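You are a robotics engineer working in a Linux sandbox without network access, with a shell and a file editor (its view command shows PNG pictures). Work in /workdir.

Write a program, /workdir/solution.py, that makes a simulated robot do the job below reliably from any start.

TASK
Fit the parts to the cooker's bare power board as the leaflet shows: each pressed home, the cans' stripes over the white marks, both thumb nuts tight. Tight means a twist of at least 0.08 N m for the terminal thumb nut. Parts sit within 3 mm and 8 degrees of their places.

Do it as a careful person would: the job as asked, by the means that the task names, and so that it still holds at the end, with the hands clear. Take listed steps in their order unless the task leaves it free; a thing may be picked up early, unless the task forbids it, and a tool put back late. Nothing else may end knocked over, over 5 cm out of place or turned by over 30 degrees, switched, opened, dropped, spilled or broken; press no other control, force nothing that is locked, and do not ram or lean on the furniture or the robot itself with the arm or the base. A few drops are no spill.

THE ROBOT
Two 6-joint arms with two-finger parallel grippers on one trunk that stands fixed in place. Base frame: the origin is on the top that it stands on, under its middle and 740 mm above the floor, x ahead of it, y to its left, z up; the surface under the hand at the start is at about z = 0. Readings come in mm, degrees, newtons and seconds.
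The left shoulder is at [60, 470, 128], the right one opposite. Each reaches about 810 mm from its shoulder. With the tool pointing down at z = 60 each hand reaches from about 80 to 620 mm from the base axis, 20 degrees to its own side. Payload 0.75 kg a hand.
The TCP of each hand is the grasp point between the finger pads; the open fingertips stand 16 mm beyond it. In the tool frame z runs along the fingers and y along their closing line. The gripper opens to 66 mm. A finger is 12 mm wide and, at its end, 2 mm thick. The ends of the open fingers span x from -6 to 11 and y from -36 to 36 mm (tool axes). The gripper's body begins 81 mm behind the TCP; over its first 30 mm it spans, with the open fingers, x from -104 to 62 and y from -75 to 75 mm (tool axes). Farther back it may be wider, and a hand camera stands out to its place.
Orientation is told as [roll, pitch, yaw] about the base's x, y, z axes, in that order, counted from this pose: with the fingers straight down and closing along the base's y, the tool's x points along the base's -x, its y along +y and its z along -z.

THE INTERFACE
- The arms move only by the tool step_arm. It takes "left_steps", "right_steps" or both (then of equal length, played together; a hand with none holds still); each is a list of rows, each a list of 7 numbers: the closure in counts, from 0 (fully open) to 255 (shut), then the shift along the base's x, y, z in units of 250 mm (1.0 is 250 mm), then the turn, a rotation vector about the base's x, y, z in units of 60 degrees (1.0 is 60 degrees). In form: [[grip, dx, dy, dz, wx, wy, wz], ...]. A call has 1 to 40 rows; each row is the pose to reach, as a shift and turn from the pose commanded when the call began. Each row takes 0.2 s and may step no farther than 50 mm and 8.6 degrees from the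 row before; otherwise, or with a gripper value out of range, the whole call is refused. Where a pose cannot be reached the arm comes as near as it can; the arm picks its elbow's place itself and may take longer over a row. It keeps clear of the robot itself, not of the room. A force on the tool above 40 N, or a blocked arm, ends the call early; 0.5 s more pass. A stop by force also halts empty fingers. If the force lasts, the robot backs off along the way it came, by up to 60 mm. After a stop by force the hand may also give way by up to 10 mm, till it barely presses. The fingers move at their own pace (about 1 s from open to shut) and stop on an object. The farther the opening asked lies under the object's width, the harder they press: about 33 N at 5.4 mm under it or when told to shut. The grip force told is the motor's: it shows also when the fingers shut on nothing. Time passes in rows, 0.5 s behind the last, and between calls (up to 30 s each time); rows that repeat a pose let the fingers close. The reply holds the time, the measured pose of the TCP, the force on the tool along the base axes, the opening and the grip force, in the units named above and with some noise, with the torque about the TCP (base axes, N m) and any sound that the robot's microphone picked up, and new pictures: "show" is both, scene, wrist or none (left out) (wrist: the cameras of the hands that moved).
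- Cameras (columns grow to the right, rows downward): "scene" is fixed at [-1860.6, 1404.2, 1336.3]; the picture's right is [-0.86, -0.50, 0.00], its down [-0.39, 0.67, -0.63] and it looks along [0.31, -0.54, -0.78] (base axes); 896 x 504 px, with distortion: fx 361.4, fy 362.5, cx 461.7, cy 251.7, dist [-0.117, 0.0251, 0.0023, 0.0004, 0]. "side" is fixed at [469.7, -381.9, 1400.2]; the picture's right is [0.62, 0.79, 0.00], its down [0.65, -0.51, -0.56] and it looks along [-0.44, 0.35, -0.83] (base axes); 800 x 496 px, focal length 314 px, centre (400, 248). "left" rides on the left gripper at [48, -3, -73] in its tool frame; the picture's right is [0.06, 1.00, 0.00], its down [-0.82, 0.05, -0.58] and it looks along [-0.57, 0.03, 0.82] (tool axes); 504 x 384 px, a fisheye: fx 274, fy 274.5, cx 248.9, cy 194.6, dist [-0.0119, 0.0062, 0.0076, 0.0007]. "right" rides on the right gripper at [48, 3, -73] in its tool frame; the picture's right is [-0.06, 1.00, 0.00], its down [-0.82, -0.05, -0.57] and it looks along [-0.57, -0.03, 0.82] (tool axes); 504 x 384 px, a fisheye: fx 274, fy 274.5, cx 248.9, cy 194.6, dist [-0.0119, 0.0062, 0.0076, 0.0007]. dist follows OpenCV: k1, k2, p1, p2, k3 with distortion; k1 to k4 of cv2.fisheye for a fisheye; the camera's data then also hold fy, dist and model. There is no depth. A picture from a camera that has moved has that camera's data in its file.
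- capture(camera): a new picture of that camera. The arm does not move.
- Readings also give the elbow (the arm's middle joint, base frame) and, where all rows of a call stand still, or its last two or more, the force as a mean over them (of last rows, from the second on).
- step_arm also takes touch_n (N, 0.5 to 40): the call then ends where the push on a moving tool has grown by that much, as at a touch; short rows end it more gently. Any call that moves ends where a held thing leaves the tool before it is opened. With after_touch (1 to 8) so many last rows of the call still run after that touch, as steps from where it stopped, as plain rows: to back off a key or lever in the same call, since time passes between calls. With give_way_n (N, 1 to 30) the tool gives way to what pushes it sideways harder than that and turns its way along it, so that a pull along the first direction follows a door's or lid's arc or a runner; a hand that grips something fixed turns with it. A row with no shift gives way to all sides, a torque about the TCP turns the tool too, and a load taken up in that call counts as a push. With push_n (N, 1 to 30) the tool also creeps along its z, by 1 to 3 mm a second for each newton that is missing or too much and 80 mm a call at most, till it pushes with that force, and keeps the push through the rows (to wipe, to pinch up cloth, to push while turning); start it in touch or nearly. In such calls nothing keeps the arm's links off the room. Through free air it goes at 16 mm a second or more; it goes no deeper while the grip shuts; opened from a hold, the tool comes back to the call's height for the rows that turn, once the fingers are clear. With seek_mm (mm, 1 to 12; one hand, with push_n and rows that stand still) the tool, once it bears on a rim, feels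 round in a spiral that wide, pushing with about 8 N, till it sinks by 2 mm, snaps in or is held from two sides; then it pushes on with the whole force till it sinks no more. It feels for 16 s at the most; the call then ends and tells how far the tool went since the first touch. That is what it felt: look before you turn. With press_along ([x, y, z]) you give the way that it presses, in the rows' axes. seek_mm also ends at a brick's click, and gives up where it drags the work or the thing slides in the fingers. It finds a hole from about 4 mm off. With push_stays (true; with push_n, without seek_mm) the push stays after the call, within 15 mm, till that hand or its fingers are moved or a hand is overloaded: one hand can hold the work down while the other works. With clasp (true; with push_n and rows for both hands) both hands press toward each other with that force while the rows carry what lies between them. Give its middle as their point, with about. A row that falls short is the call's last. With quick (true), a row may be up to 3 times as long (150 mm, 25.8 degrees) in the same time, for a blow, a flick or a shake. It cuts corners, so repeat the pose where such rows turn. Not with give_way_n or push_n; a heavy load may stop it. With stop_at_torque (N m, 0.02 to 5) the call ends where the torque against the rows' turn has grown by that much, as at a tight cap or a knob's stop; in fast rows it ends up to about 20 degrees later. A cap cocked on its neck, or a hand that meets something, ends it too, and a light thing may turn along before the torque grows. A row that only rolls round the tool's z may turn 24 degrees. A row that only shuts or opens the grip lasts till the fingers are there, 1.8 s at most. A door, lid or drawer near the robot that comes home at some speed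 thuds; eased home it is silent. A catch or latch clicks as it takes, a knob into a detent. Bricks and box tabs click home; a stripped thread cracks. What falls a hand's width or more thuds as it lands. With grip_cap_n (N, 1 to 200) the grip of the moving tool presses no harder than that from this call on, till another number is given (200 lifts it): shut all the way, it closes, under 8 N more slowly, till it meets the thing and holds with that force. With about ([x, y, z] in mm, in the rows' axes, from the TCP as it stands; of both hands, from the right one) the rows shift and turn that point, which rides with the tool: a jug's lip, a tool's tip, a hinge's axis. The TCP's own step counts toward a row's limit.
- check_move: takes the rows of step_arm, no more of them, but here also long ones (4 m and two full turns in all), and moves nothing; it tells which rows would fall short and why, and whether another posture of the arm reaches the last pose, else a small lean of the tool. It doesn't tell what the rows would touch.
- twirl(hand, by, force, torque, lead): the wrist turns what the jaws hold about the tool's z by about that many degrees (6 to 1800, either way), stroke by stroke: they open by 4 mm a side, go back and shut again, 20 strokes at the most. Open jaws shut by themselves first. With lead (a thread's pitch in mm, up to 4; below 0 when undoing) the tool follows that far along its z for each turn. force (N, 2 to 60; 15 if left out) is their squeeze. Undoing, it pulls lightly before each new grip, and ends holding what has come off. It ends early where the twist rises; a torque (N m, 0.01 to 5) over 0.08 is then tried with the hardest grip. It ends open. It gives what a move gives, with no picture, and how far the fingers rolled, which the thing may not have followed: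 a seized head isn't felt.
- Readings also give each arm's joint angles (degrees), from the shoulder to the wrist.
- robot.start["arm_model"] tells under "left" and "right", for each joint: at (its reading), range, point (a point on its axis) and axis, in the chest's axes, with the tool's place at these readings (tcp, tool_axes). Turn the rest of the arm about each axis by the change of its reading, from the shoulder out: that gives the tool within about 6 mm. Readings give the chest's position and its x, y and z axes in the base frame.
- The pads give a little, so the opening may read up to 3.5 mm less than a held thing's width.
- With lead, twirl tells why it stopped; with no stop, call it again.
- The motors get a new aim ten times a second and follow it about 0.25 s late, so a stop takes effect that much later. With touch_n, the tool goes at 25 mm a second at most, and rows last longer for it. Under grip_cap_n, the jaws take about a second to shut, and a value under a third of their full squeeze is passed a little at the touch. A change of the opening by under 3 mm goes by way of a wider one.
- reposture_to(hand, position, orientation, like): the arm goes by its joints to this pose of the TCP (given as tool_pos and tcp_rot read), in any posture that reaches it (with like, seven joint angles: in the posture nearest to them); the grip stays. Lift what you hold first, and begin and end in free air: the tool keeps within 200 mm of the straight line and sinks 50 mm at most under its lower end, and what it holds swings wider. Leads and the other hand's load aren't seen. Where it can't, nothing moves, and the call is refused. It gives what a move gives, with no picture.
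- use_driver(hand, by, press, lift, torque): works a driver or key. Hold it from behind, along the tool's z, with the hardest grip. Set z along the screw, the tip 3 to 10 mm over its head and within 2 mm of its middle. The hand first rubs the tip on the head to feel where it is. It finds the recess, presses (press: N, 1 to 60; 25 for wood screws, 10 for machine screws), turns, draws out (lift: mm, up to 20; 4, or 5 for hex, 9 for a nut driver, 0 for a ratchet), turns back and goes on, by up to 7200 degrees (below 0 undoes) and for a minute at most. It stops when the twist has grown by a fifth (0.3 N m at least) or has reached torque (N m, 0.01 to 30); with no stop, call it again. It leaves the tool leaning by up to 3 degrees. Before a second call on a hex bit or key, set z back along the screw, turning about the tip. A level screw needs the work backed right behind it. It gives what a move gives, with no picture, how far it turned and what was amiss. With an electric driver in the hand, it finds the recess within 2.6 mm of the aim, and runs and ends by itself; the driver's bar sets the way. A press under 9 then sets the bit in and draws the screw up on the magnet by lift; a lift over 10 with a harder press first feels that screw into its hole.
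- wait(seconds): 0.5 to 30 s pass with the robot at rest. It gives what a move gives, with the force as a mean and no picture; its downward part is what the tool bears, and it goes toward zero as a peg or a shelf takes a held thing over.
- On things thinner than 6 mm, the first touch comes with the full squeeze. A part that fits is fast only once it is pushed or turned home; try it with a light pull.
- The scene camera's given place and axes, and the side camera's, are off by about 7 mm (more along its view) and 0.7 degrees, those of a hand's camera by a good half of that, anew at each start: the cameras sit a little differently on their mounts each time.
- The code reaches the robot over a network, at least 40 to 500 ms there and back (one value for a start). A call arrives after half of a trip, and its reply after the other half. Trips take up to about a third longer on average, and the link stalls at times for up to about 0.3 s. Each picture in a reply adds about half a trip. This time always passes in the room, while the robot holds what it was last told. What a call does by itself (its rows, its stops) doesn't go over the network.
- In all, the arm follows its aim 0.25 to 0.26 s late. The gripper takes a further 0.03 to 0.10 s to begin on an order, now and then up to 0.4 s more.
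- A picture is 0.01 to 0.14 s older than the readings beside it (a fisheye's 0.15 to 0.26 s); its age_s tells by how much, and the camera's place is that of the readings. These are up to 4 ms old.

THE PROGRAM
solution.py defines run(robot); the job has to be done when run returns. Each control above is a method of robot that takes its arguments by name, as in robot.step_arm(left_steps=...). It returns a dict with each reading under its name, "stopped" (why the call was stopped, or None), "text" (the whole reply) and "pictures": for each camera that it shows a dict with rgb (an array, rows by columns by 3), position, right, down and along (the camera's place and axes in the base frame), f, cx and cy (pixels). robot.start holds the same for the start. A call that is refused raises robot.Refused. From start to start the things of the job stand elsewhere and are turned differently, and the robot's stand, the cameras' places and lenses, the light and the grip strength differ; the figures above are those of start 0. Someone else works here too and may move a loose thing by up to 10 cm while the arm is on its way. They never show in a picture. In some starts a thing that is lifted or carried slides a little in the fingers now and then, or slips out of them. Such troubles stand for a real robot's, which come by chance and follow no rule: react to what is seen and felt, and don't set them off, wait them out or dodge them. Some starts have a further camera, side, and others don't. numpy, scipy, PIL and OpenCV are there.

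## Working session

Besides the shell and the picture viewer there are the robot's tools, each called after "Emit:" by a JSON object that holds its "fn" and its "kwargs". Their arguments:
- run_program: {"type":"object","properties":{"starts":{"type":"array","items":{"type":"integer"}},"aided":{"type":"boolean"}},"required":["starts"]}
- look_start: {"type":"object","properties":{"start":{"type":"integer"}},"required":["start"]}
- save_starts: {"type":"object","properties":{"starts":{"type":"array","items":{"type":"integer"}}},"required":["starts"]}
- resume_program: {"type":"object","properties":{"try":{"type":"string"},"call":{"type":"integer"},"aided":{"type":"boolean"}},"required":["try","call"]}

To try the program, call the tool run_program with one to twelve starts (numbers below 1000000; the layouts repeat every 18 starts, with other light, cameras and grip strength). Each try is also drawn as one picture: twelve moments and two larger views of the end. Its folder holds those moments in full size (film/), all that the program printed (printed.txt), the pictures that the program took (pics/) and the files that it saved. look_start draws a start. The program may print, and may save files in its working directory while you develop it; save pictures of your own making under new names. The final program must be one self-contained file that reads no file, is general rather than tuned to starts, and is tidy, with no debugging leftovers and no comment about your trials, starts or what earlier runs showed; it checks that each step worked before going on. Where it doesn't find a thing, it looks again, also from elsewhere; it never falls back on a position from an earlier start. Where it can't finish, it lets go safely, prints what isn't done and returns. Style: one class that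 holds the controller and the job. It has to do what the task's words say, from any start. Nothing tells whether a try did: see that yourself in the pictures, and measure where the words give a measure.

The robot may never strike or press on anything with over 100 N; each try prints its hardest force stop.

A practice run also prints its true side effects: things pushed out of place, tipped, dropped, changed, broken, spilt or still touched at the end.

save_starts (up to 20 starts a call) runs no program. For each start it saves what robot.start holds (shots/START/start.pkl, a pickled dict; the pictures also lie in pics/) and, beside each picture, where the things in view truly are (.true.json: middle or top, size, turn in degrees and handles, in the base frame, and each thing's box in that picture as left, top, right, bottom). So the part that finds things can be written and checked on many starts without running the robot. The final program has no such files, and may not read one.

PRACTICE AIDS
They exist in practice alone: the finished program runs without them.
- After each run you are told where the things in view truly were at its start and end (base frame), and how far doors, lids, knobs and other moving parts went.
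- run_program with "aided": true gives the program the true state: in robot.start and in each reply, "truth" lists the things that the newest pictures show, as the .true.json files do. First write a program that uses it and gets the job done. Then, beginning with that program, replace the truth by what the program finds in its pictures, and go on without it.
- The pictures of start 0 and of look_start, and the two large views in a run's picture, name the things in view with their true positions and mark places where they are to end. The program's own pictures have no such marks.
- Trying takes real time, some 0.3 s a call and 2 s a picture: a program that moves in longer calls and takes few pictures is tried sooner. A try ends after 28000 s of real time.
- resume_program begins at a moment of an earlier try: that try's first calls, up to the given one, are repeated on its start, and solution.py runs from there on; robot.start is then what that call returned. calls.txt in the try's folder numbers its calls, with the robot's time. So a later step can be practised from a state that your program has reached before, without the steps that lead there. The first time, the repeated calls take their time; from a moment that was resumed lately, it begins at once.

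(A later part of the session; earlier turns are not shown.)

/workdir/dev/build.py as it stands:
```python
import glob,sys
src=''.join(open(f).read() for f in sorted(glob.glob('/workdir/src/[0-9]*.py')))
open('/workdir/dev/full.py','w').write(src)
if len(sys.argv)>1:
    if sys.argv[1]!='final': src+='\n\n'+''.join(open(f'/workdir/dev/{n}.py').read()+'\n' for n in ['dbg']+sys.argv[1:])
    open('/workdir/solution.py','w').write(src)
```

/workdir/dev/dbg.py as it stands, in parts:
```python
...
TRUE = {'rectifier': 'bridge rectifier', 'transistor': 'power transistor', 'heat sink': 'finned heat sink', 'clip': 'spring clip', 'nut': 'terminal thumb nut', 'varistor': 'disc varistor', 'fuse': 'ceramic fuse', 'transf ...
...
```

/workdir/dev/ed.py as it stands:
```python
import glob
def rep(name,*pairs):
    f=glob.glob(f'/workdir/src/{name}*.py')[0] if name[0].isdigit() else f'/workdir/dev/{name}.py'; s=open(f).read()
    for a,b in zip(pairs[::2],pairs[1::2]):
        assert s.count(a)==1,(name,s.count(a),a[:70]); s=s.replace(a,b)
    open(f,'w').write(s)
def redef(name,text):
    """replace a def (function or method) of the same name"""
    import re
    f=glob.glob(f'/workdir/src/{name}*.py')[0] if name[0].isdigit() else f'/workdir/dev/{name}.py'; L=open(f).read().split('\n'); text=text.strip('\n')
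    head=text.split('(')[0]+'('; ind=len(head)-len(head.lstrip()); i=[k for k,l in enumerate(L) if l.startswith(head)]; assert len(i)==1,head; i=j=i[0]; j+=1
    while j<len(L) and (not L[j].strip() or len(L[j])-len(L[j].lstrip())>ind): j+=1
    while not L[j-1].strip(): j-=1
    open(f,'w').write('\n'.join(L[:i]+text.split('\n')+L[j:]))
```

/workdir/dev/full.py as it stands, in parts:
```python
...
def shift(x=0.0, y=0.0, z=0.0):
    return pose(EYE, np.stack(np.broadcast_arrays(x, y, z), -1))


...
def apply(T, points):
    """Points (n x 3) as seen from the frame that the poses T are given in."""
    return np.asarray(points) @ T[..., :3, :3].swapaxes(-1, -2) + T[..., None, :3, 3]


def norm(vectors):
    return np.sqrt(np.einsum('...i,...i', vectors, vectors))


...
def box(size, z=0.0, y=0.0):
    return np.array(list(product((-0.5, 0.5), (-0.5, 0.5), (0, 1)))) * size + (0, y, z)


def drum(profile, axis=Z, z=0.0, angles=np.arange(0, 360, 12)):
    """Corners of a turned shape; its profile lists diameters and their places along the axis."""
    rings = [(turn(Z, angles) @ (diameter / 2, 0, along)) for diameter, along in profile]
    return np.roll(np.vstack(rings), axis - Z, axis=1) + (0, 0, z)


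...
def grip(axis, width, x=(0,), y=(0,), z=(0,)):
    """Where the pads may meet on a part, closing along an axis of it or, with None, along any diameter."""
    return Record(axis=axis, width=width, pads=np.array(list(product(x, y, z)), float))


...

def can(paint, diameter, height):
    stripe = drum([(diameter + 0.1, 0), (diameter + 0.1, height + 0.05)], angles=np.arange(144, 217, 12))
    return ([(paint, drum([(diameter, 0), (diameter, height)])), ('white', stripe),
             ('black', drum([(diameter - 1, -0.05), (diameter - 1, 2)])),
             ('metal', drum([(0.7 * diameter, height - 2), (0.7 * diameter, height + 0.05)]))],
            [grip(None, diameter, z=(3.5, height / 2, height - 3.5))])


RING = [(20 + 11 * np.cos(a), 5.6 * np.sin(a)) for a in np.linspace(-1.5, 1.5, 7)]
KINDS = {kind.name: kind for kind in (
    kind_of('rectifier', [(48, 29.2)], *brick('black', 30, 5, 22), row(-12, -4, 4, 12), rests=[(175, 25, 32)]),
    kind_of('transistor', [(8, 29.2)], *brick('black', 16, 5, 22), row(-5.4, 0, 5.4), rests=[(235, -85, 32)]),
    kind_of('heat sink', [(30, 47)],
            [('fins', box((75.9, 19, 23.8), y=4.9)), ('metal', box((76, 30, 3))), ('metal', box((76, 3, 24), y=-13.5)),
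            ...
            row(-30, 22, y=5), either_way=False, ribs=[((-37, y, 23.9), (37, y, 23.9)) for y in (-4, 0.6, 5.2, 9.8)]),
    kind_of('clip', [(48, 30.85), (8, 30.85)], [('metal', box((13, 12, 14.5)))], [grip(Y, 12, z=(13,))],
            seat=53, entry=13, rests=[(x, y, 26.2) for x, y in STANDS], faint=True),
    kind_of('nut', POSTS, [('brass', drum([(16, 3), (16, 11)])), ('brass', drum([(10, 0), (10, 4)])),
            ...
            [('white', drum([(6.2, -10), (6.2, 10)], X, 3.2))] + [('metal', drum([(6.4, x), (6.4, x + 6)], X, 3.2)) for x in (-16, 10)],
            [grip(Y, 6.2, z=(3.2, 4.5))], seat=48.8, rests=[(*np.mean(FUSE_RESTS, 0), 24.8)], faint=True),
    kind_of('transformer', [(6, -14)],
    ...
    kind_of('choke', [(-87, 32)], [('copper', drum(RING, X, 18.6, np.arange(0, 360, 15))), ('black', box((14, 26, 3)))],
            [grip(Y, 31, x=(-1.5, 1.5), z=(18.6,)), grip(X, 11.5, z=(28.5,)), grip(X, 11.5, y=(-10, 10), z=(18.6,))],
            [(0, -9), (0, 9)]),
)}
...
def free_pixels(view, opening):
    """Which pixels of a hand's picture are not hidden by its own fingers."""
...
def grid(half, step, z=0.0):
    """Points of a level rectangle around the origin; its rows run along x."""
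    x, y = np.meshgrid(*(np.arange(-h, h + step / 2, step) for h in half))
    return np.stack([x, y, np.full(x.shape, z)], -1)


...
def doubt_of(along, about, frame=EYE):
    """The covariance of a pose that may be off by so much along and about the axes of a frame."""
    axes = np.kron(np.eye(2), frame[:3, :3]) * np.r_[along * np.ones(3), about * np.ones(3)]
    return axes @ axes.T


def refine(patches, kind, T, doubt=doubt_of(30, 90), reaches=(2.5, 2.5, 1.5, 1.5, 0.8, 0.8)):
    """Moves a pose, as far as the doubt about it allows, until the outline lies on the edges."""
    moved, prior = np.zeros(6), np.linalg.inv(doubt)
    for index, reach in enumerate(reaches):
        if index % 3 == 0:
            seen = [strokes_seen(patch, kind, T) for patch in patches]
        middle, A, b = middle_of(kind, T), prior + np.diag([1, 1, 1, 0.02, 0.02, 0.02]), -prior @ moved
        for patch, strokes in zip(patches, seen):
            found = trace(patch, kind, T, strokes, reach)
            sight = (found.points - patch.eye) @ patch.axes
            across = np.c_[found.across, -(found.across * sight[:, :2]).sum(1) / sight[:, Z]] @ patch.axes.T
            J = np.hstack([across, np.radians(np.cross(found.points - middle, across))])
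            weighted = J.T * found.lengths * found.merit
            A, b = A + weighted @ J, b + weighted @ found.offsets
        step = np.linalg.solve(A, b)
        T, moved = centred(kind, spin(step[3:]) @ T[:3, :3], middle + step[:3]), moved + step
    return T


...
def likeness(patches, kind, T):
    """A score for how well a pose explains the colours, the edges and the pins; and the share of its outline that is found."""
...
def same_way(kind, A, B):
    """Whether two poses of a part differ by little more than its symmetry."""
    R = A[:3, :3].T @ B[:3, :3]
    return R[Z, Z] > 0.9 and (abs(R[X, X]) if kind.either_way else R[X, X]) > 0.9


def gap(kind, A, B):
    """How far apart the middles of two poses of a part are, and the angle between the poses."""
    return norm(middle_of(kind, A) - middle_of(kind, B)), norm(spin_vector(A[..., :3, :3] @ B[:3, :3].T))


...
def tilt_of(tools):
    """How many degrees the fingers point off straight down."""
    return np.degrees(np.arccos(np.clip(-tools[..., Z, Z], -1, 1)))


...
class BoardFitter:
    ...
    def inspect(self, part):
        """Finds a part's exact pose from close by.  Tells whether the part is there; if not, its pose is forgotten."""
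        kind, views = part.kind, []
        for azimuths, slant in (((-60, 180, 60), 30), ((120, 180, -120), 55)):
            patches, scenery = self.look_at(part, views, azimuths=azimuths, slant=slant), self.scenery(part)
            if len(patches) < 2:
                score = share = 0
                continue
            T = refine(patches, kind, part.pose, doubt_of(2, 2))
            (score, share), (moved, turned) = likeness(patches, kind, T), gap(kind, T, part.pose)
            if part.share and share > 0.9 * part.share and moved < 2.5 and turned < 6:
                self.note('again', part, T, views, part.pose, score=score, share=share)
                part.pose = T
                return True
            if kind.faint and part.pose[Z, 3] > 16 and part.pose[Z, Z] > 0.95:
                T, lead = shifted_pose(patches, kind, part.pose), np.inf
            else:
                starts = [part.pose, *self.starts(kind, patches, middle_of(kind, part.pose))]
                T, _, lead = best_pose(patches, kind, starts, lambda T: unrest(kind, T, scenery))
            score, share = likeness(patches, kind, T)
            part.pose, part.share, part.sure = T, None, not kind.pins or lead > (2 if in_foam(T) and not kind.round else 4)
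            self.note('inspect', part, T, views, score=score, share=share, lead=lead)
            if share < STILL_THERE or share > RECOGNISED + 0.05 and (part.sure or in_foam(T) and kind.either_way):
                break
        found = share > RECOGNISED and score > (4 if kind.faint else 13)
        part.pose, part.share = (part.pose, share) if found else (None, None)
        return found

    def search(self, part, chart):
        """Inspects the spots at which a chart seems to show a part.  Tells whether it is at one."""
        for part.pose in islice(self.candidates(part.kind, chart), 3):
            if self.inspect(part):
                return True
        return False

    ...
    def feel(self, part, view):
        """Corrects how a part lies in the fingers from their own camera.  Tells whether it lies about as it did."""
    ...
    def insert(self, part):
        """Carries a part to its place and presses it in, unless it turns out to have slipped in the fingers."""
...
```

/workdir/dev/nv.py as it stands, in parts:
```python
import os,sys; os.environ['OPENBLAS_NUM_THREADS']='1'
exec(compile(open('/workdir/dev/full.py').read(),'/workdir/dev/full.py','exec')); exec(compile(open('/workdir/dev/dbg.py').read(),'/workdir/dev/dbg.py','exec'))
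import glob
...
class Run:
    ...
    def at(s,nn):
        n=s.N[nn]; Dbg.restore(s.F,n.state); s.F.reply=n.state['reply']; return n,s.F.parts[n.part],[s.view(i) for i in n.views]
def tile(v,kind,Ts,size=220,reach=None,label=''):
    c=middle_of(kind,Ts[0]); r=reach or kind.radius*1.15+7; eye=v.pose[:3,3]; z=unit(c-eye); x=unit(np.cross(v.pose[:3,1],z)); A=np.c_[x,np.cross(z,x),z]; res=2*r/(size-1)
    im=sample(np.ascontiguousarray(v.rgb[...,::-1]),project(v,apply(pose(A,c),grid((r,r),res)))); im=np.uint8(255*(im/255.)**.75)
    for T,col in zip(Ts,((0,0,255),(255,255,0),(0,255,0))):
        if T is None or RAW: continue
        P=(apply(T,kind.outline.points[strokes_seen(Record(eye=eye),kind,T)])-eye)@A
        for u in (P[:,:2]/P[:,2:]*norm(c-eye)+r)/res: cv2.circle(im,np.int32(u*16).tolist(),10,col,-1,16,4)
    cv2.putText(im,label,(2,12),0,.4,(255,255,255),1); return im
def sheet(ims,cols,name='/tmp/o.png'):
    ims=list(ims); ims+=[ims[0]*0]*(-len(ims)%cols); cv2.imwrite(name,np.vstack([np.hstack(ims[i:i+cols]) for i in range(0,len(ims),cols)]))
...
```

View /tmp/o.png

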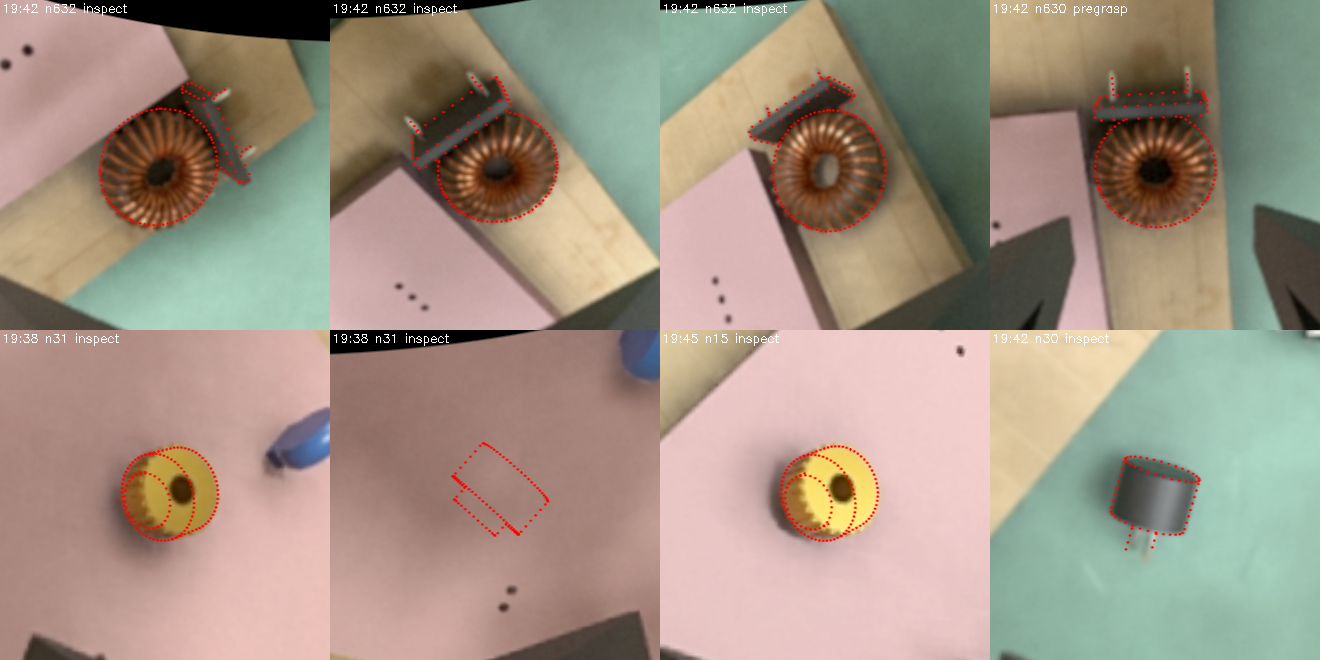

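```bash
cd /workdir/dev; cp -r ../src /tmp/src_019; cp full.py /tmp/full_019.py; cat > /tmp/a.py <<'E'
import sys; sys.path.insert(0,'/workdir/dev')
from ed import *
redef('20','''
def can(paint, diameter, height):
    stripe = [drum([(diameter + 0.1, 0.05), (diameter + 0.1, height + 0.05)], angles=np.arange(144, 217, 12)),
              drum([(0.7 * diameter, height + 0.05)], angles=(144, 216))]
    return ([(paint, drum([(diameter, 0), (diameter, height)])), ('white', np.vstack(stripe)),
             ('metal', drum([(0.7 * diameter, height - 2), (0.7 * diameter, height + 0.1)]))],
            [grip(None, diameter, z=(3.5, height / 2, height - 3.5))])


def clip_leg(side):
    flare = [box((12.5, 0.7, 0), 4, 5.65 * side), box((12.5, 0.7, 0), 0, 7 * side)]
    return [('metal', box((12.5, 0.7, 9.8), 4, 5.65 * side)), ('metal', np.vstack(flare)[::2])]
''')
rep('20',"""[('metal', box((13, 12, 14.5)))], [grip(Y, 12, z=(13,))],
""","""[('metal', box((12.5, 12, 0.7), 13.8)), *clip_leg(1), *clip_leg(-1)],
            [grip(Y, 12, z=(6, 13)), grip(X, 12.5, y=(-4, 4), z=(4,))],
""","seat=48.8, rests","seat=45.8, entry=10, rests",
"""grip(X, 11.5, y=(-10, 10), z=(18.6,))],
            [(0, -9), (0, 9)]),""","""grip(X, 11.5, y=(-10, 10), z=(18.6,)),
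             grip(Z, 34.2, x=(-1.5, 1.5), z=(17.1,))], [(0, -9), (0, 9)]),""")
rep('35',"""    return R[Z, Z] > 0.9 and (abs(R[X, X]) if kind.either_way else R[X, X]) > 0.9""","""    return R[Z, Z] > 0.9 and (kind.name == 'nut' or (abs(R[X, X]) if kind.either_way else R[X, X]) > 0.9)""")
redef('35','''
def shifted_pose(patches, kind, T, ways, doubt):
    """The pose that fits best among those that are turned about as T and lie near it, shifted in one of some ways."""
    fits = [refine(patches, kind, shift(*way) @ T, doubt) for way in ways.reshape(-1, 3)]
    return max(fits, key=lambda fit: likeness(patches, kind, fit)[0] - gap(kind, fit, T)[0])
''')
rep('55',"shifted_pose(patches, kind, part.pose), np.inf","shifted_pose(patches, kind, part.pose, grid((9, 9), 3), UPRIGHT), np.inf")
rep('35','''def refine(patches''','''UPRIGHT = doubt_of((1.8, 1.8, 0.7), (0.5, 0.5, 2))


def refine(patches''')
E
python3 /tmp/a.py; python3 build.py; cat > t_feel.py <<'E'
# replay feel chains offline
from nv import *
import re
ims=[]
for name in sys.argv[2:]:
    R=Run(name); F=R.F; cur=None; out=[]
    for nn,n in R.N.items():
        if not re.search(sys.argv[1],F.parts[n.part].kind.name): continue
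        if n.what=='take': cur=None; out.append('\n  n%d %s:'%(nn,F.parts[n.part].kind.name))
        if n.what!='feel': continue
        n,p,V=R.at(nn); v=V[0]
        if cur is not None: p.in_hand=cur
        v.free=free_pixels(v,v.opening+2.5); got={}
        F.note=lambda w,part,T,views,ref,**k: got.update(k,T=T,ref=ref); p.felt=0.3
        F.feel(p,v); cur=p.in_hand; T=got['T']; c=apply(T,[(p.kind.low+p.kind.high)/2])[0]
        ts=[t for t in v.truth or () if t['name']==TRUE.get(p.kind.name,p.kind.name+' capacitor')]; t=min(ts,key=lambda t:norm(c-t['centre'])) if ts else None
        out.append('[%s%.2f m%.1f t%.0f/%s]'%('B%d '%got['best'] if got['best'] else '',got['share'],gap(p.kind,T,got['ref'])[0],tilt_of(-T),t and t['tilt']))
        if len(out)>1 and out[-2][0]=='\n' or got['best']: ims.append(tile(v,p.kind,[T],165,15,f'{name} {nn}'))
    print(name,*[o for i,o in enumerate(out) if any(x[0]=='\n' for x in out[max(i-5,0):i+1])])
sheet(ims[:24],8)
E
timeout 550 python3 t_feel.py 'clip|transis' 19:38 19:40 19:42 19:43 19:44 19:45 19:47
```

```text
19:38 
  n57 transistor: [0.51 m0.3 t2/1] [0.49 m0.1 t1/2] [0.44 m0.2 t1/2] [0.43 m0.3 t2/2] 
  n126 clip: [0.59 m0.2 t3/2] [0.57 m0.5 t2/5] [0.62 m0.2 t5/4] 
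  n238 clip: [0.53 m0.5 t4/0] [0.58 m0.4 t4/3] [0.63 m0.1 t5/3] [0.68 m0.2 t45/51] [0.69 m0.1 t45/50]
19:40 
  n60 transistor: [0.48 m0.3 t1/1] [0.50 m0.4 t5/3] [0.48 m0.4 t5/4] [0.37 m0.8 t6/5] [0.39 m0.1 t7/4] 
  n89 transistor: [0.76 m0.2 t89/90] 
  n93 transistor: [0.50 m0.3 t47/47] [0.54 m0.1 t1/3] [0.51 m0.2 t2/2] [0.70 m0.4 t0/2] [0.58 m0.4 t1/1] 
  n196 clip: [0.56 m0.2 t3/3] [0.63 m0.7 t6/5] [0.60 m0.0 t8/8] [0.65 m0.1 t9/9] 
  n275 clip: [0.60 m0.4 t2/2] [0.66 m0.3 t1/4] [0.70 m0.1 t1/3]
19:42 
  n58 transistor: [0.59 m0.4 t2/2] [0.59 m0.1 t1/1] [0.66 m0.3 t1/2] [0.67 m0.1 t1/2] [0.64 m0.1 t1/2] 
  n123 clip: [0.59 m0.4 t4/2] [0.57 m0.4 t5/3] [0.59 m0.2 t5/3] [0.60 m0.1 t6/3] 
  n145 clip: [0.61 m1.0 t3/2] [0.51 m0.3 t3/4] [0.61 m0.8 t30/28] [0.64 m0.2 t32/29]
19:43 
  n57 transistor: [0.44 m0.6 t2/2] [0.49 m0.3 t2/2] [B5 0.80 m2.4 t8/4] [0.75 m0.3 t7/4] 
  n80 transistor: [0.82 m0.3 t92/90] 
  n90 transistor: [0.53 m0.3 t39/38] [0.57 m0.9 t2/3] [0.55 m0.1 t2/3] [0.54 m0.1 t1/2] 
  n144 clip: [0.64 m0.3 t1/2] [0.61 m0.7 t6/2] [0.58 m0.1 t4/5] 
  n158 clip: 
  n162 clip: 
  n166 clip: 
  n170 clip: 
  n174 clip: 
  n178 clip: 
  n182 clip: 
  n186 clip: 
  n190 clip: 
  n197 clip: [0.60 m0.5 t5/1] [0.59 m0.1 t2/4] [0.59 m0.2 t3/4] [0.60 m0.3 t6/3] [0.59 m0.0 t7/3]
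19:44 
  n56 transistor: [0.68 m0.5 t1/1] [0.67 m0.1 t1/2] [0.59 m0.2 t1/1] [0.59 m0.3 t0/1] 
  n114 clip: [0.53 m0.7 t3/1] [0.62 m0.4 t23/25] [0.60 m0.3 t2/2] [0.63 m0.2 t1/5] [0.64 m0.1 t2/5] 
  n148 clip: [0.55 m0.6 t4/4] [0.51 m0.7 t5/2] [0.52 m0.5 t6/2]
19:45 
  n59 transistor: [0.52 m0.2 t1/1] [0.53 m0.5 t3/2] [0.51 m0.1 t3/2] [0.51 m0.1 t2/2] [0.52 m0.2 t4/2] 
  n170 clip: [0.57 m0.2 t2/0] [0.57 m0.2 t0/1] [0.58 m0.3 t1/1] [0.55 m0.1 t1/2] 
  n204 clip: [0.60 m0.4 t1/1] [0.49 m0.7 t4/2] [0.57 m0.4 t4/1]
19:47 
  n56 transistor: [0.51 m0.1 t1/2] [0.50 m0.6 t3/2] [B10 0.76 m1.3 t11/2] [0.77 m0.0 t11/2] 
  n112 clip: [0.70 m0.7 t2/1] [0.71 m0.0 t0/1] [0.62 m0.3 t5/5] [0.63 m0.2 t2/2] [0.61 m0.2 t2/2] 
  n201 clip: [0.66 m0.2 t2/2] [0.61 m0.1 t2/2] [0.62 m0.2 t1/2] [0.62 m0.1 t2/2] [0.61 m0.5 t2/3]
```

View /tmp/o.png

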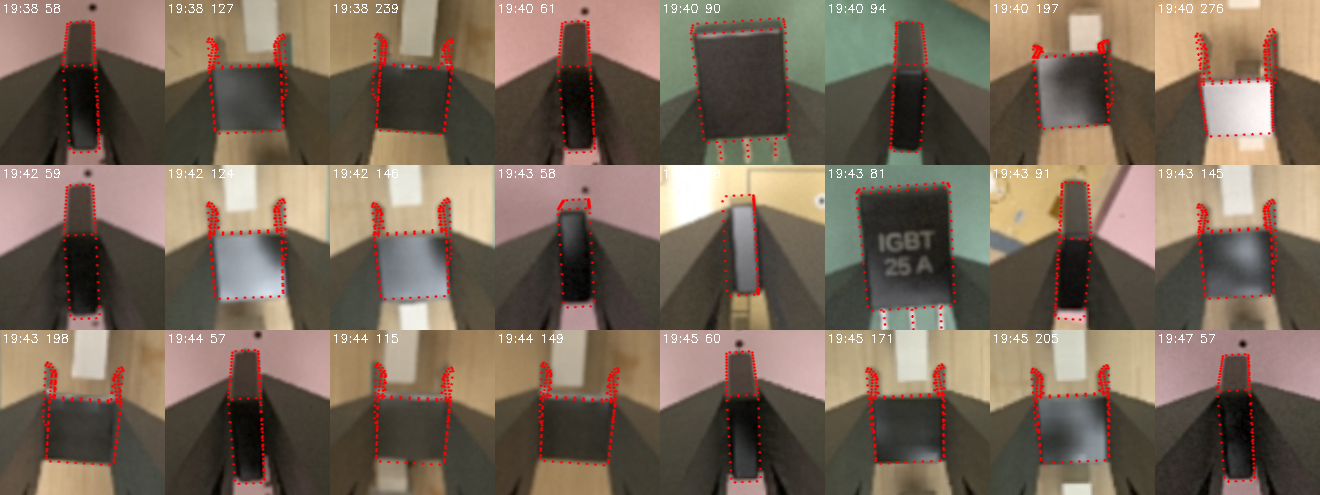

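```bash
cd /workdir; wc -l src/*.py; cat src/00_head.py src/50_control.py
```

```text
    16 src/00_head.py
   177 src/10_geometry.py
   163 src/20_kit.py
   109 src/25_hand.py
   146 src/30_board.py
   305 src/35_parts.py
   102 src/40_grasps.py
   395 src/50_control.py
   127 src/55_search.py
    87 src/58_plan.py
   265 src/60_handling.py
    96 src/70_job.py
  1988 total
"""Fits the parts to the cooker's power board, in the order of the leaflet.

Lengths are in mm and angles in degrees; a pose is a 4 x 4 matrix.  The board's
frame has x along the board's long side, y towards the heat sink and z = 0 on
the bench.  A part's frame has its origin under the middle of its body and is
parallel to the board's frame once the part is fitted.
"""
from itertools import compress, islice, product
from types import SimpleNamespace as Record

import cv2
import numpy as np
from scipy import ndimage
from scipy.spatial import ConvexHull
from scipy.spatial.transform import Rotation

# ------------------------------------------------------------------- the job

ERROR_SPREAD = np.r_[[2.0] * 6, [4.0] * 3, [0.3] * 3, 0.03, 0.03, 0.15, 0.15]
DROOP = np.array([0, 0.195, 0.1, 0.5, 0.5, 0])
COMPLIANCE = np.array([0.2, 0.19, 0.12, 0.8, 0.8, 0.8])
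FRICTION = np.array([0.1, 1.0, 0.35, 0.15, 0.12, 0.18])
# Turns of the first three joints that take the hand up, or away from the trunk.
LIFTS = [-np.r_[lift, 0, 0, 0] for lift in ((0, 0, 0), (0, 4, 0), (0, 10, 0), (0, 2, 14), (8, 8, 0), (0, 20, 0), (0, 12, 22), (0, 32, 0))]
TWIST = 0.12
# Where pins that miss their holes are tried next: first along the line of sight, which the camera judges worst.
TRIALS = np.array([(0, 0, 0), (0, 0, 0), (2, 0, 0), (-2, 0, 0), (0, 2, 0), (0, -2, 0)], float)


def true_joints(arm, q, errors):
    """Where the joints are when they read q: offsets, and sag under the arm's weight."""
    return q + errors[:6] + weight_torques(arm, q) * np.r_[0, errors[12:], 0]


def camera_mount(arm, errors):
    return pose(spin(errors[9:12]) @ arm.mount[:3, :3], arm.mount[:3, 3] + errors[6:9])


class BoardFitter:
    """Controls the two arms and fits the parts with them."""

    def __init__(self, robot):
        self.robot = robot
        self.reply = robot.start
        self.arms = [self.new_arm('left', 1), self.new_arm('right', -1)]
        self.board = self.ink = self.plank = self.leaflet = None
        self.parts = [Record(kind=kind, place=shift(*place, kind.seat), pose=None, holder=None, share=None, sure=False,
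                             fast=False, fitted=False, failures=[], bounds=(kind.low, kind.high))
                      for kind in KINDS.values() for place in kind.places]
        self.sightings = []
        self.sounds, self.stopped = '', None

    def new_arm(self, name, side):
        picture = self.reply['pictures'][name]
        chest = np.round(self.reply['chest position'])
        arm = Record(name=name, side=side, sense=np.array([-side, 1, 1, -side, 1, -side]),
                     shoulder=chest + (60, side * 470, 0), errors=np.zeros(16), aim=None, grip=0, held=None, palette=None,
                     lens=Record(focal=np.array([picture['f'], picture['fy']]), dist=picture['dist'],
                                 centre=np.array([picture['cx'], picture['cy']])))
        axes = np.array([picture['right'], picture['down'], picture['along']]).T
        arm.mount = pose(spin(spin_vector(self.read_pose(arm)[:3, :3].T @ axes)), (48, -3 * side, -73))
        return arm

    def other(self, arm):
        return self.arms[arm is self.arms[0]]

    # ---- readings

    def read(self, arm, name):
        return np.array(self.reply[f'{arm.name}_{name}'], float)

    def read_joints(self, arm):
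        return np.delete(self.read(arm, 'joint angles'), 2)

    def read_pose(self, arm):
        R = Rotation.from_euler('xyz', self.read(arm, 'tcp_rot'), degrees=True).as_matrix()
        return pose(R @ DOWN, self.read(arm, 'tool_pos'))

    def fine_joints(self, arm):
        """The joints' readings, with their rounding undone by the reading of the tool's pose."""
        q, read = self.read_joints(arm), self.read_pose(arm)
        T = forward(arm, q)
        J = jacobian(arm, q, T[:3, 3])
        miss = np.r_[read[:3, 3] - T[:3, 3], spin_vector(read[:3, :3] @ T[:3, :3].T)]
        weight = np.array([0.15, 0.15, 0.15, 1, 1, 1])
        return q + np.linalg.solve(J.T * weight @ J + np.eye(6), J.T * weight @ miss)

    def joints(self, arm):
        return true_joints(arm, self.fine_joints(arm), arm.errors)

    def tool(self, arm):
        return forward(arm, self.joints(arm))

    # ---- motion

    def call(self, control, **arguments):
        self.reply = getattr(self.robot, control)(**arguments)
        self.sounds += str(self.reply.get('heard') or '')
        return self.reply

    def to_reading(self, arm, q):
        return 2 * q - true_joints(arm, q, arm.errors)

    def resync(self, arm, aim=None):
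        """Commands a posture outright, after which the commanded pose is known again."""
        arm.aim = self.fine_joints(arm) if aim is None else aim
        T = forward(arm, arm.aim)
        angles = Rotation.from_matrix(T[:3, :3] @ DOWN).as_euler('xyz', degrees=True)
        return self.call('reposture_to', hand=arm.name, position=T[:3, 3].tolist(), orientation=angles.tolist(),
                         like=np.insert(arm.aim, 2, 0).tolist())

    def play(self, arm, aims, pace=45, swing=8, show='none', **options):
        """Commands postures in turn, at pace mm and swing degrees a row.  Tells whether the arm went all the way."""
        path = [arm.aim]
        for aim in aims:
            trial = forward(arm, np.linspace(path[-1], aim, 9))
            stride = norm(np.diff(trial[:, :3, 3], axis=0)).max() / pace
            sweep = norm(spin_vector(trial[1:, :3, :3] @ trial[:-1, :3, :3].swapaxes(1, 2))).max() / swing
            path += list(np.linspace(path[-1], aim, int(8 * max(stride, sweep)) + 2)[1:])
        path = np.array(path[1:])
        while len(path):
            start, poses = forward(arm, arm.aim), forward(arm, path[:40])
            swings = spin_vector(poses[:, :3, :3] @ start[:3, :3].T)
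            count = 1 + np.cumprod(norm(np.diff(swings, axis=0)) < 8.5).sum()
            rows = np.c_[np.full(len(poses), arm.grip), (poses[:, :3, 3] - start[:3, 3]) / 250, swings / 60]
            arm.aim, path = path[count - 1], path[count:]
            self.call('step_arm', **{f'{arm.name}_steps': rows[:count].tolist()}, show='none' if len(path) else show, **options)
            self.stopped = self.reply['stopped']
            if self.stopped or 'out of reach' in self.reply['text']:
                for each in self.arms:
                    self.relax(each)
                return False
            self.check_hold(arm)
        return True

    def relax(self, arm):
        """Lets the arm rest where it is."""
        self.resync(arm, self.rest_aim(arm, self.joints(arm)))
        self.check_hold(arm)

    def rest_aim(self, arm, q):
        """The command under which the arm rests at the true posture q, with no friction at work."""
        return self.to_reading(arm, q) - DROOP * weight_torques(arm, q)

    def move(self, arm, path, rest=True, **options):
        """Follows true postures, leading each joint by its friction."""
        path = np.vstack([self.joints(arm), path])
        aims = list(self.rest_aim(arm, path[1:]) + FRICTION * np.clip(np.diff(path, axis=0) / 0.15, -1, 1))
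        return self.play(arm, aims + [aims[-1], aims[-1], self.rest_aim(arm, path[-1])] * rest, **options)

    def settle(self, arm, q, tolerance=0.6, weights=(1, 1, 0.5)):
        """Works the joints through their friction until the fingertips rest where q has them."""
        J = jacobian(arm, q, apply(forward(arm, q), [(0, 0, 22)])[0]) * np.r_[weights, 0.5, 0.5, 0.5][:, None]
        rest, learnt = self.rest_aim(arm, q), np.zeros((2, 6))
        for attempt in range(8):
            miss = q - self.joints(arm)
            if norm(J @ miss) < tolerance + 0.12 * attempt:
                return True
            effect = norm(J.T) * abs(miss)
            way, active = (miss > 0).astype(int), effect > 0.45 * effect.max()
            push = rest + active * (np.sign(miss) * FRICTION + learnt[way, range(6)])
            if not self.play(arm, [push, push, push, rest]):
                break
            learnt[way, range(6)] += 0.6 * active * (q - self.joints(arm))
            learnt = np.clip(learnt, -0.5, 0.5)
        return False

    def set_opening(self, arm, opening, **options):
        arm.grip = int(np.clip(round(255 * (1 - opening / 66)), 0, 255))
        self.play(arm, [arm.aim], **options)
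        return float(self.read(arm, 'opening'))

    def scenery(self, *ignored):
        """The bench and all that is known to stand on it."""
        base = np.eye(4)
        blocks = [block(base, (-300, -750, -99), (750, 750, 0), 'mat')]
        blocks += [block(base, (-300, y, 0), (750, y + 150, 750)) for y in (-765, 615)]
        blocks += [block(base, (-50, -50, 0), (50, 50, 45)), block(base, (-11, -11, 0), (11, 11, 900))]
        blocks += [block(base, a.shoulder + (-200, -106, -130), a.shoulder + (106, 106, -106)) for a in self.arms]
        blocks += [block(base, a.shoulder + (-70, -70, -130), a.shoulder + (70, 70, 40)) for a in self.arms]
        if self.board is None:
            return blocks + [block(base, (0, -420, 0), (520, 420, 90)), block(base, (480, -750, 0), (750, 750, 750))]
        if self.leaflet is None:
            return blocks + [block(self.board, (-420, -220, 0), (420, 220, 65)), *back_blocks(self.board, self.board @ shift(y=185), 310)]
        blocks += back_blocks(self.plank, self.leaflet, 212) + plank_blocks(self.plank) + board_blocks(self.board)
        return blocks + [block(part.pose, *part.bounds, *part.kind.paints) for part in self.parts
                         if part.pose is not None and not part.holder and not any(part is other for other in ignored)]

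    def obstacles(self, arm, *ignored):
        """What the arm's hand has to keep clear of."""
        other = self.other(arm)
        blocks = self.scenery(*ignored) + hand_blocks(self.tool(other), self.read(other, 'opening'))
        blocks.append(block(links(other, self.joints(other))[2], (0, -25, -25), (FOREARM, 25, 25)))
        if other.held and not any(other.held is part for part in ignored):
            blocks.append(block(self.whereabouts(other.held), *other.held.bounds))
        return blocks

    def shape(self, arm, opening=None):
        part = arm.held
        load = apply(part.in_hand, box_points(part.kind.low, part.kind.high, 10)) if part else ()
        return hand_shape(self.read(arm, 'opening') if opening is None else opening, load)

    def route(self, arm, q):
        """Postures that lead to q over whatever is in the way; None if there is no such way."""
        start, shape, blocks = self.joints(arm), self.shape(arm), self.obstacles(arm)
        ends = forward(arm, np.array([start, q]))
        room_at_ends, best = clearance(ends, shape, blocks), (-12, None)
        for lifts in sorted(product(LIFTS, LIFTS), key=lambda lifts: np.abs(lifts).sum()):
            corners = [start, start + lifts[0], q + lifts[1], q]
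            path = np.vstack([np.linspace(a, b, 1 + int(abs((b - a) / (2, 2, 2, 4, 4, 8)).max()))
                              for a, b in zip(corners, corners[1:])])
            if within_limits(path, -8).all():
                tools = forward(arm, path)
                gone = norm(tools[:, None, :3, 3] - ends[:, :3, 3])
                wanted, room = np.minimum(20, (room_at_ends - 2 + gone / 5).min(1)), clearance(tools, shape, blocks)
                if (room - wanted).min() > best[0] and (room > np.minimum(wanted, 6)).all():
                    best = (room - wanted).min(), [b for a, b in zip(corners, corners[1:]) if (a != b).any()]
                if best[0] > 0:
                    break
        return best[1]

    def travel(self, arm, q, **options):
        """Goes to a posture through free air.  Tells whether it got there."""
        path = self.route(arm, q)
        return path is not None and self.move(arm, path, **options)

    def go(self, arm, tool, **options):
        q = backward(arm, tool)
        if not (within_limits(q, -6) and self.travel(arm, q, **options)):
            raise RuntimeError(f'the {arm.name} hand did not get to {tool[:3, 3].round()}')

    def park(self, arm):
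        q = backward(arm, pose(turn(Z, -10 * arm.side) @ DOWN, arm.shoulder + (275, -50 * arm.side, 80)))
        if abs(q - self.joints(arm))[:5].max() > 5:
            self.travel(arm, np.r_[q[:5], self.joints(arm)[5] / 2])

    def slide(self, arm, tool, **options):
        """Moves the tool in a straight line."""
        return self.move(arm, self.line(arm, self.joints(arm), tool), **options)

    def creep(self, arm, tool, tolerance=0.6, **options):
        """Moves the tool slowly and exactly to a pose close by.  Tells how far off it stays."""
        path = self.line(arm, self.joints(arm), tool)
        if self.move(arm, path, pace=7, **options):
            self.settle(arm, path[-1], tolerance)
        return norm(apply(self.tool(arm), [PAD]) - apply(tool, [PAD]))[0]

    def line(self, arm, q, tool):
        """Postures along a straight line from the posture q to a tool pose, as far as the arm reaches."""
        start = forward(arm, q)
        way, swing = tool[:3, 3] - start[:3, 3], spin_vector(tool[:3, :3] @ start[:3, :3].T)
        shares = np.linspace(0, 1, 2 + int(norm(way) / 15))[:, None]
        path = backward(arm, pose(spin(swing * shares) @ start[:3, :3], start[:3, 3] + way * shares))
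        count = np.cumprod(within_limits(path[1:], -6) & (abs(np.diff(path, axis=0)).max(1) < 30)).sum()
        return path[1:1 + count] if count else q[None]

    # ---- seeing

    def viewpoints(self, arm, R, target, distance, ahead=15, aside=0):
        """Tool poses, turned as R, from which the camera has a target so many degrees off the fingers' line."""
        ray = (turn(Y, -ahead) @ turn(X, aside))[:, Z]
        return pose(R, target - R @ (ray * distance + arm.mount[:3, 3]))

    def look_from(self, arm, tools, room=12):
        """Takes a picture from the first of some tool poses that the arm can take."""
        q = backward(arm, tools)
        good = within_limits(q) & (clearance(tools, self.shape(arm), self.obstacles(arm)) > room)
        if good.any() and self.travel(arm, q[good.argmax()], show='wrist'):
            return self.view(arm)
        return None

    def calibrate(self, arm):
        """Looks at the board from many sides, to learn where it and the arm truly are."""
        self.park(self.other(arm))
        for x, y in ((260, 0), (200, 60), (320, -60), (320, 60), (200, -60), (260, 140), (260, -140), (380, 0)):
            spot = np.array([x, y, BOARD_Z]) if self.board is None else apply(self.board, [(-y, x - 260, BOARD_Z)])[0]
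            view = self.look_from(arm, self.viewpoints(arm, turn(X, -arm.side * np.arange(10, 50, 10)) @ DOWN, spot, 220))
            if view and self.sight_board(view):
                break
        else:
            raise RuntimeError('the board was not found')
        for roll, pitch, lean in ((30, -10, 15), (0, 0, -10), (-70, -10, 20), (-125, -20, -5), (-40, -35, -20),
                                  (40, -35, 25), (130, -15, -10), (80, 12, -25), (20, 5, 25), (-50, 5, -25), (-110, 0, 0)):
            spot = apply(self.board, [(-15 * arm.side, -5, BOARD_Z)])[0]
            R = (turn(Z, bearing(spot - arm.shoulder)) @ turn(Y, pitch - np.arange(0, 30, 5))
                 @ turn(X, lean * arm.side) @ turn(Z, roll * arm.side) @ DOWN)
            view = self.look_from(arm, np.vstack([self.viewpoints(arm, R, spot, d) for d in (150, 170, 190, 220)]), 25)
            if view:
                self.sight_board(view)
        if sum(s.arm is arm for s in self.sightings) < 7:
            raise RuntimeError(f'the {arm.name} camera does not make out the board')

    def view(self, arm):
        """The picture that the arm's camera shows now."""
        if arm.name not in self.reply['pictures']:
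            self.play(arm, [arm.aim], show='wrist')
        view = Record(arm=arm, rgb=self.reply['pictures'][arm.name]['rgb'], lens=arm.lens, q=self.fine_joints(arm),
                      mount=camera_mount(arm, arm.errors))
        view.pose = self.tool(arm) @ view.mount
        view.free = free_pixels(view, self.read(arm, 'opening'))
        return view

    def sight_board(self, view):
        """Finds the board's marks in a picture and improves the calibration by them."""
        if self.board is None:
            ahead = on_level(view, view.lens.centre * (1, 0.55), BOARD_Z) * (1, 1, 0)
            guesses = board_guesses(view, pose(turn(Z, -90), ahead), 110, 30)
        elif sum(s.arm is view.arm for s in self.sightings) < 4:
            guesses = board_guesses(view, self.board, 70, 14)
        else:
            guesses = [self.board]
        marks, pixels, board = max((find_landmarks(view, T, (5, 3, 1.5)) for T in guesses), key=lambda m: len(m[0]))
        if len(marks) < (10 if len(guesses) > 1 else 7):
            return False
        if self.board is None:
            self.board = board
        self.sightings.append(Record(arm=view.arm, view=view, marks=marks, pixels=pixels, board=board))
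        self.adjust()
        return True

    def adjust(self):
        """Fits the board's pose and both arms' errors to all sightings of the marks."""
        groups = []
        for arm in self.arms:
            own = [s for s in self.sightings if s.arm is arm]
            groups.append(own and Record(
                q=np.array([s.view.q for s in own]), index=np.repeat(range(len(own)), [len(s.marks) for s in own]),
                marks=np.vstack([s.marks for s in own]), pixels=np.vstack([s.pixels for s in own])))

        def misfit(x):
            board, errors = pose(turn(Z, x[3]), x[:3]), x[4:].reshape(2, -1)
            terms = [x[:4] / (1e3, 1e3, 0.5, 1e3), (errors / ERROR_SPREAD).ravel()]
            for arm, group, error in zip(self.arms, groups, errors):
                if group:
                    cameras = forward(arm, true_joints(arm, group.q, error)) @ camera_mount(arm, error)
                    points = apply((inverse(cameras) @ board)[group.index], group.marks[:, None])[:, 0]
                    terms.append((to_pixels(arm.lens, points) - group.pixels).ravel() / 0.5)
            return np.concatenate(terms)

        x = np.r_[self.board[:3, 3], bearing(self.board[:, X]), self.arms[0].errors, self.arms[1].errors]
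        x = least_squares(misfit, x, 4)
        self.board = pose(turn(Z, x[3]), x[:3])
        self.arms[0].errors, self.arms[1].errors = x[4:].reshape(2, -1)

    def anchor(self, view, point):
        """How the board lies off its known pose in a picture, near a point.  A true move is taken into that pose."""
        focus = np.r_[point[:2], self.board[Z, 3] + BOARD_Z]
        hidden = board_blocks(self.board)[2:] + [block(self.whereabouts(part), *part.bounds) for part in self.parts
                                                 if part.holder or self.on_board(part.pose)]
        board, match, area = align_board(view, self.board, self.ink, hidden, focus)
        for reach, swing in ((30, 8), (110, 30)):
            if match < 0.6 and area > 3000:
                guess = board_guesses(view, self.board, reach, swing, (1,), self.ink, hidden)[0]
                board, match, seen = align_board(view, guess, self.ink, hidden, focus)
                match *= seen > 1500
        moved = board @ inverse(self.board) if match >= 0.6 else np.eye(4)
        way, yaw = apply(moved, [focus])[0] - focus, bearing(moved[:, X])
        moved = pose(turn(Z, yaw), focus + way) @ shift(*-focus)
        self.note('anchor', match=match, area=int(area), way=way, yaw=yaw)
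        if norm(way[:2]) < 3 and abs(yaw) < 1:
            return moved
        for part in self.parts:
            if self.on_board(part.pose):
                part.pose = shift(z=-way[Z]) @ moved @ part.pose
        self.board = shift(z=-way[Z]) @ moved @ self.board
        return shift(z=way[Z])

    def on_board(self, T):
        return T is not None and (abs((inverse(self.board) @ T)[:2, 3]) < PRINT_HALF).all()

    def whereabouts(self, part):
        return self.tool(part.holder) @ part.in_hand if part.holder else part.pose

    def survey_views(self, arm, variant=0):
        """Pictures of the arm's half of the bench."""
        self.park(self.other(arm))
        views = []
        for x, y in ((90, 290), (90, 110), (260, 90), (420, 90), (270, 260), (430, 280), (440, 450), (280, 450)):
            spot = (x, y * arm.side, 10) + turn(Z, 140 * variant)[:, X] * 35 * bool(variant)
            R = turn(Z, bearing(spot - arm.shoulder)) @ turn(Y, np.arange(15, -50, -8)) @ DOWN
            views.append(self.look_from(arm, self.viewpoints(arm, R, spot, 240)))
        return [view for view in views if view]

    def close_views(self, arm, target, radius, ignore=None, azimuths=(-60, 180, 60), slant=30):
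        """Pictures of a spot from several sides."""
        self.park(self.other(arm))
        heading, blocks = bearing(target - arm.shoulder), self.obstacles(arm)
        if any(part.pose is None for part in self.parts):
            blocks.append(block(np.eye(4), (0, -600, 0), (600, 600, 38)))
        pitch, lean, roll = np.array(list(product((40, 25, 10, -5, -20, -35, -50), (-25, 0, 25), (-60, 0, 60)))).T
        R = turn(Z, heading) @ turn(Y, pitch) @ turn(X, lean) @ turn(Z, roll) @ DOWN
        framings = [(16, 0)] + [(10, -28), (10, 28), (28, 0)] * bool(radius < 30)
        tools = np.vstack([self.viewpoints(arm, R, target, distance + 1.3 * radius, *framing)
                           for framing in framings for distance in (100, 130, 180)])
        q = backward(arm, tools)
        good = within_limits(q, 3)
        good[good] = clearance(tools[good], self.shape(arm), blocks) > 12
        q, sight = q[good], apply(tools[good], [arm.mount[:3, 3]])[:, 0] - target
        ray = target + unit(sight)[:, None] * np.arange(radius + 4, 100, 5)[:, None]
        hidden = np.maximum(10 - distances(ray, self.obstacles(arm, ignore)).min(1), 0)
        views = []
        for azimuth in azimuths if good.any() else ():
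            wanted = (turn(Z, heading + azimuth) @ turn(Y, slant))[:, Z]
            cost = (60 * norm(unit(sight) - wanted) + norm(sight) / 6 + 2 * hidden
                    + abs(q - self.joints(arm)).max(1) / 12)
            if self.travel(arm, q[cost.argmin()], show='wrist'):
                views.append(self.view(arm))
        for view in views if self.on_board(shift(*target)) else ():
            view.pose = inverse(self.anchor(view, target)) @ view.pose
        return views
```

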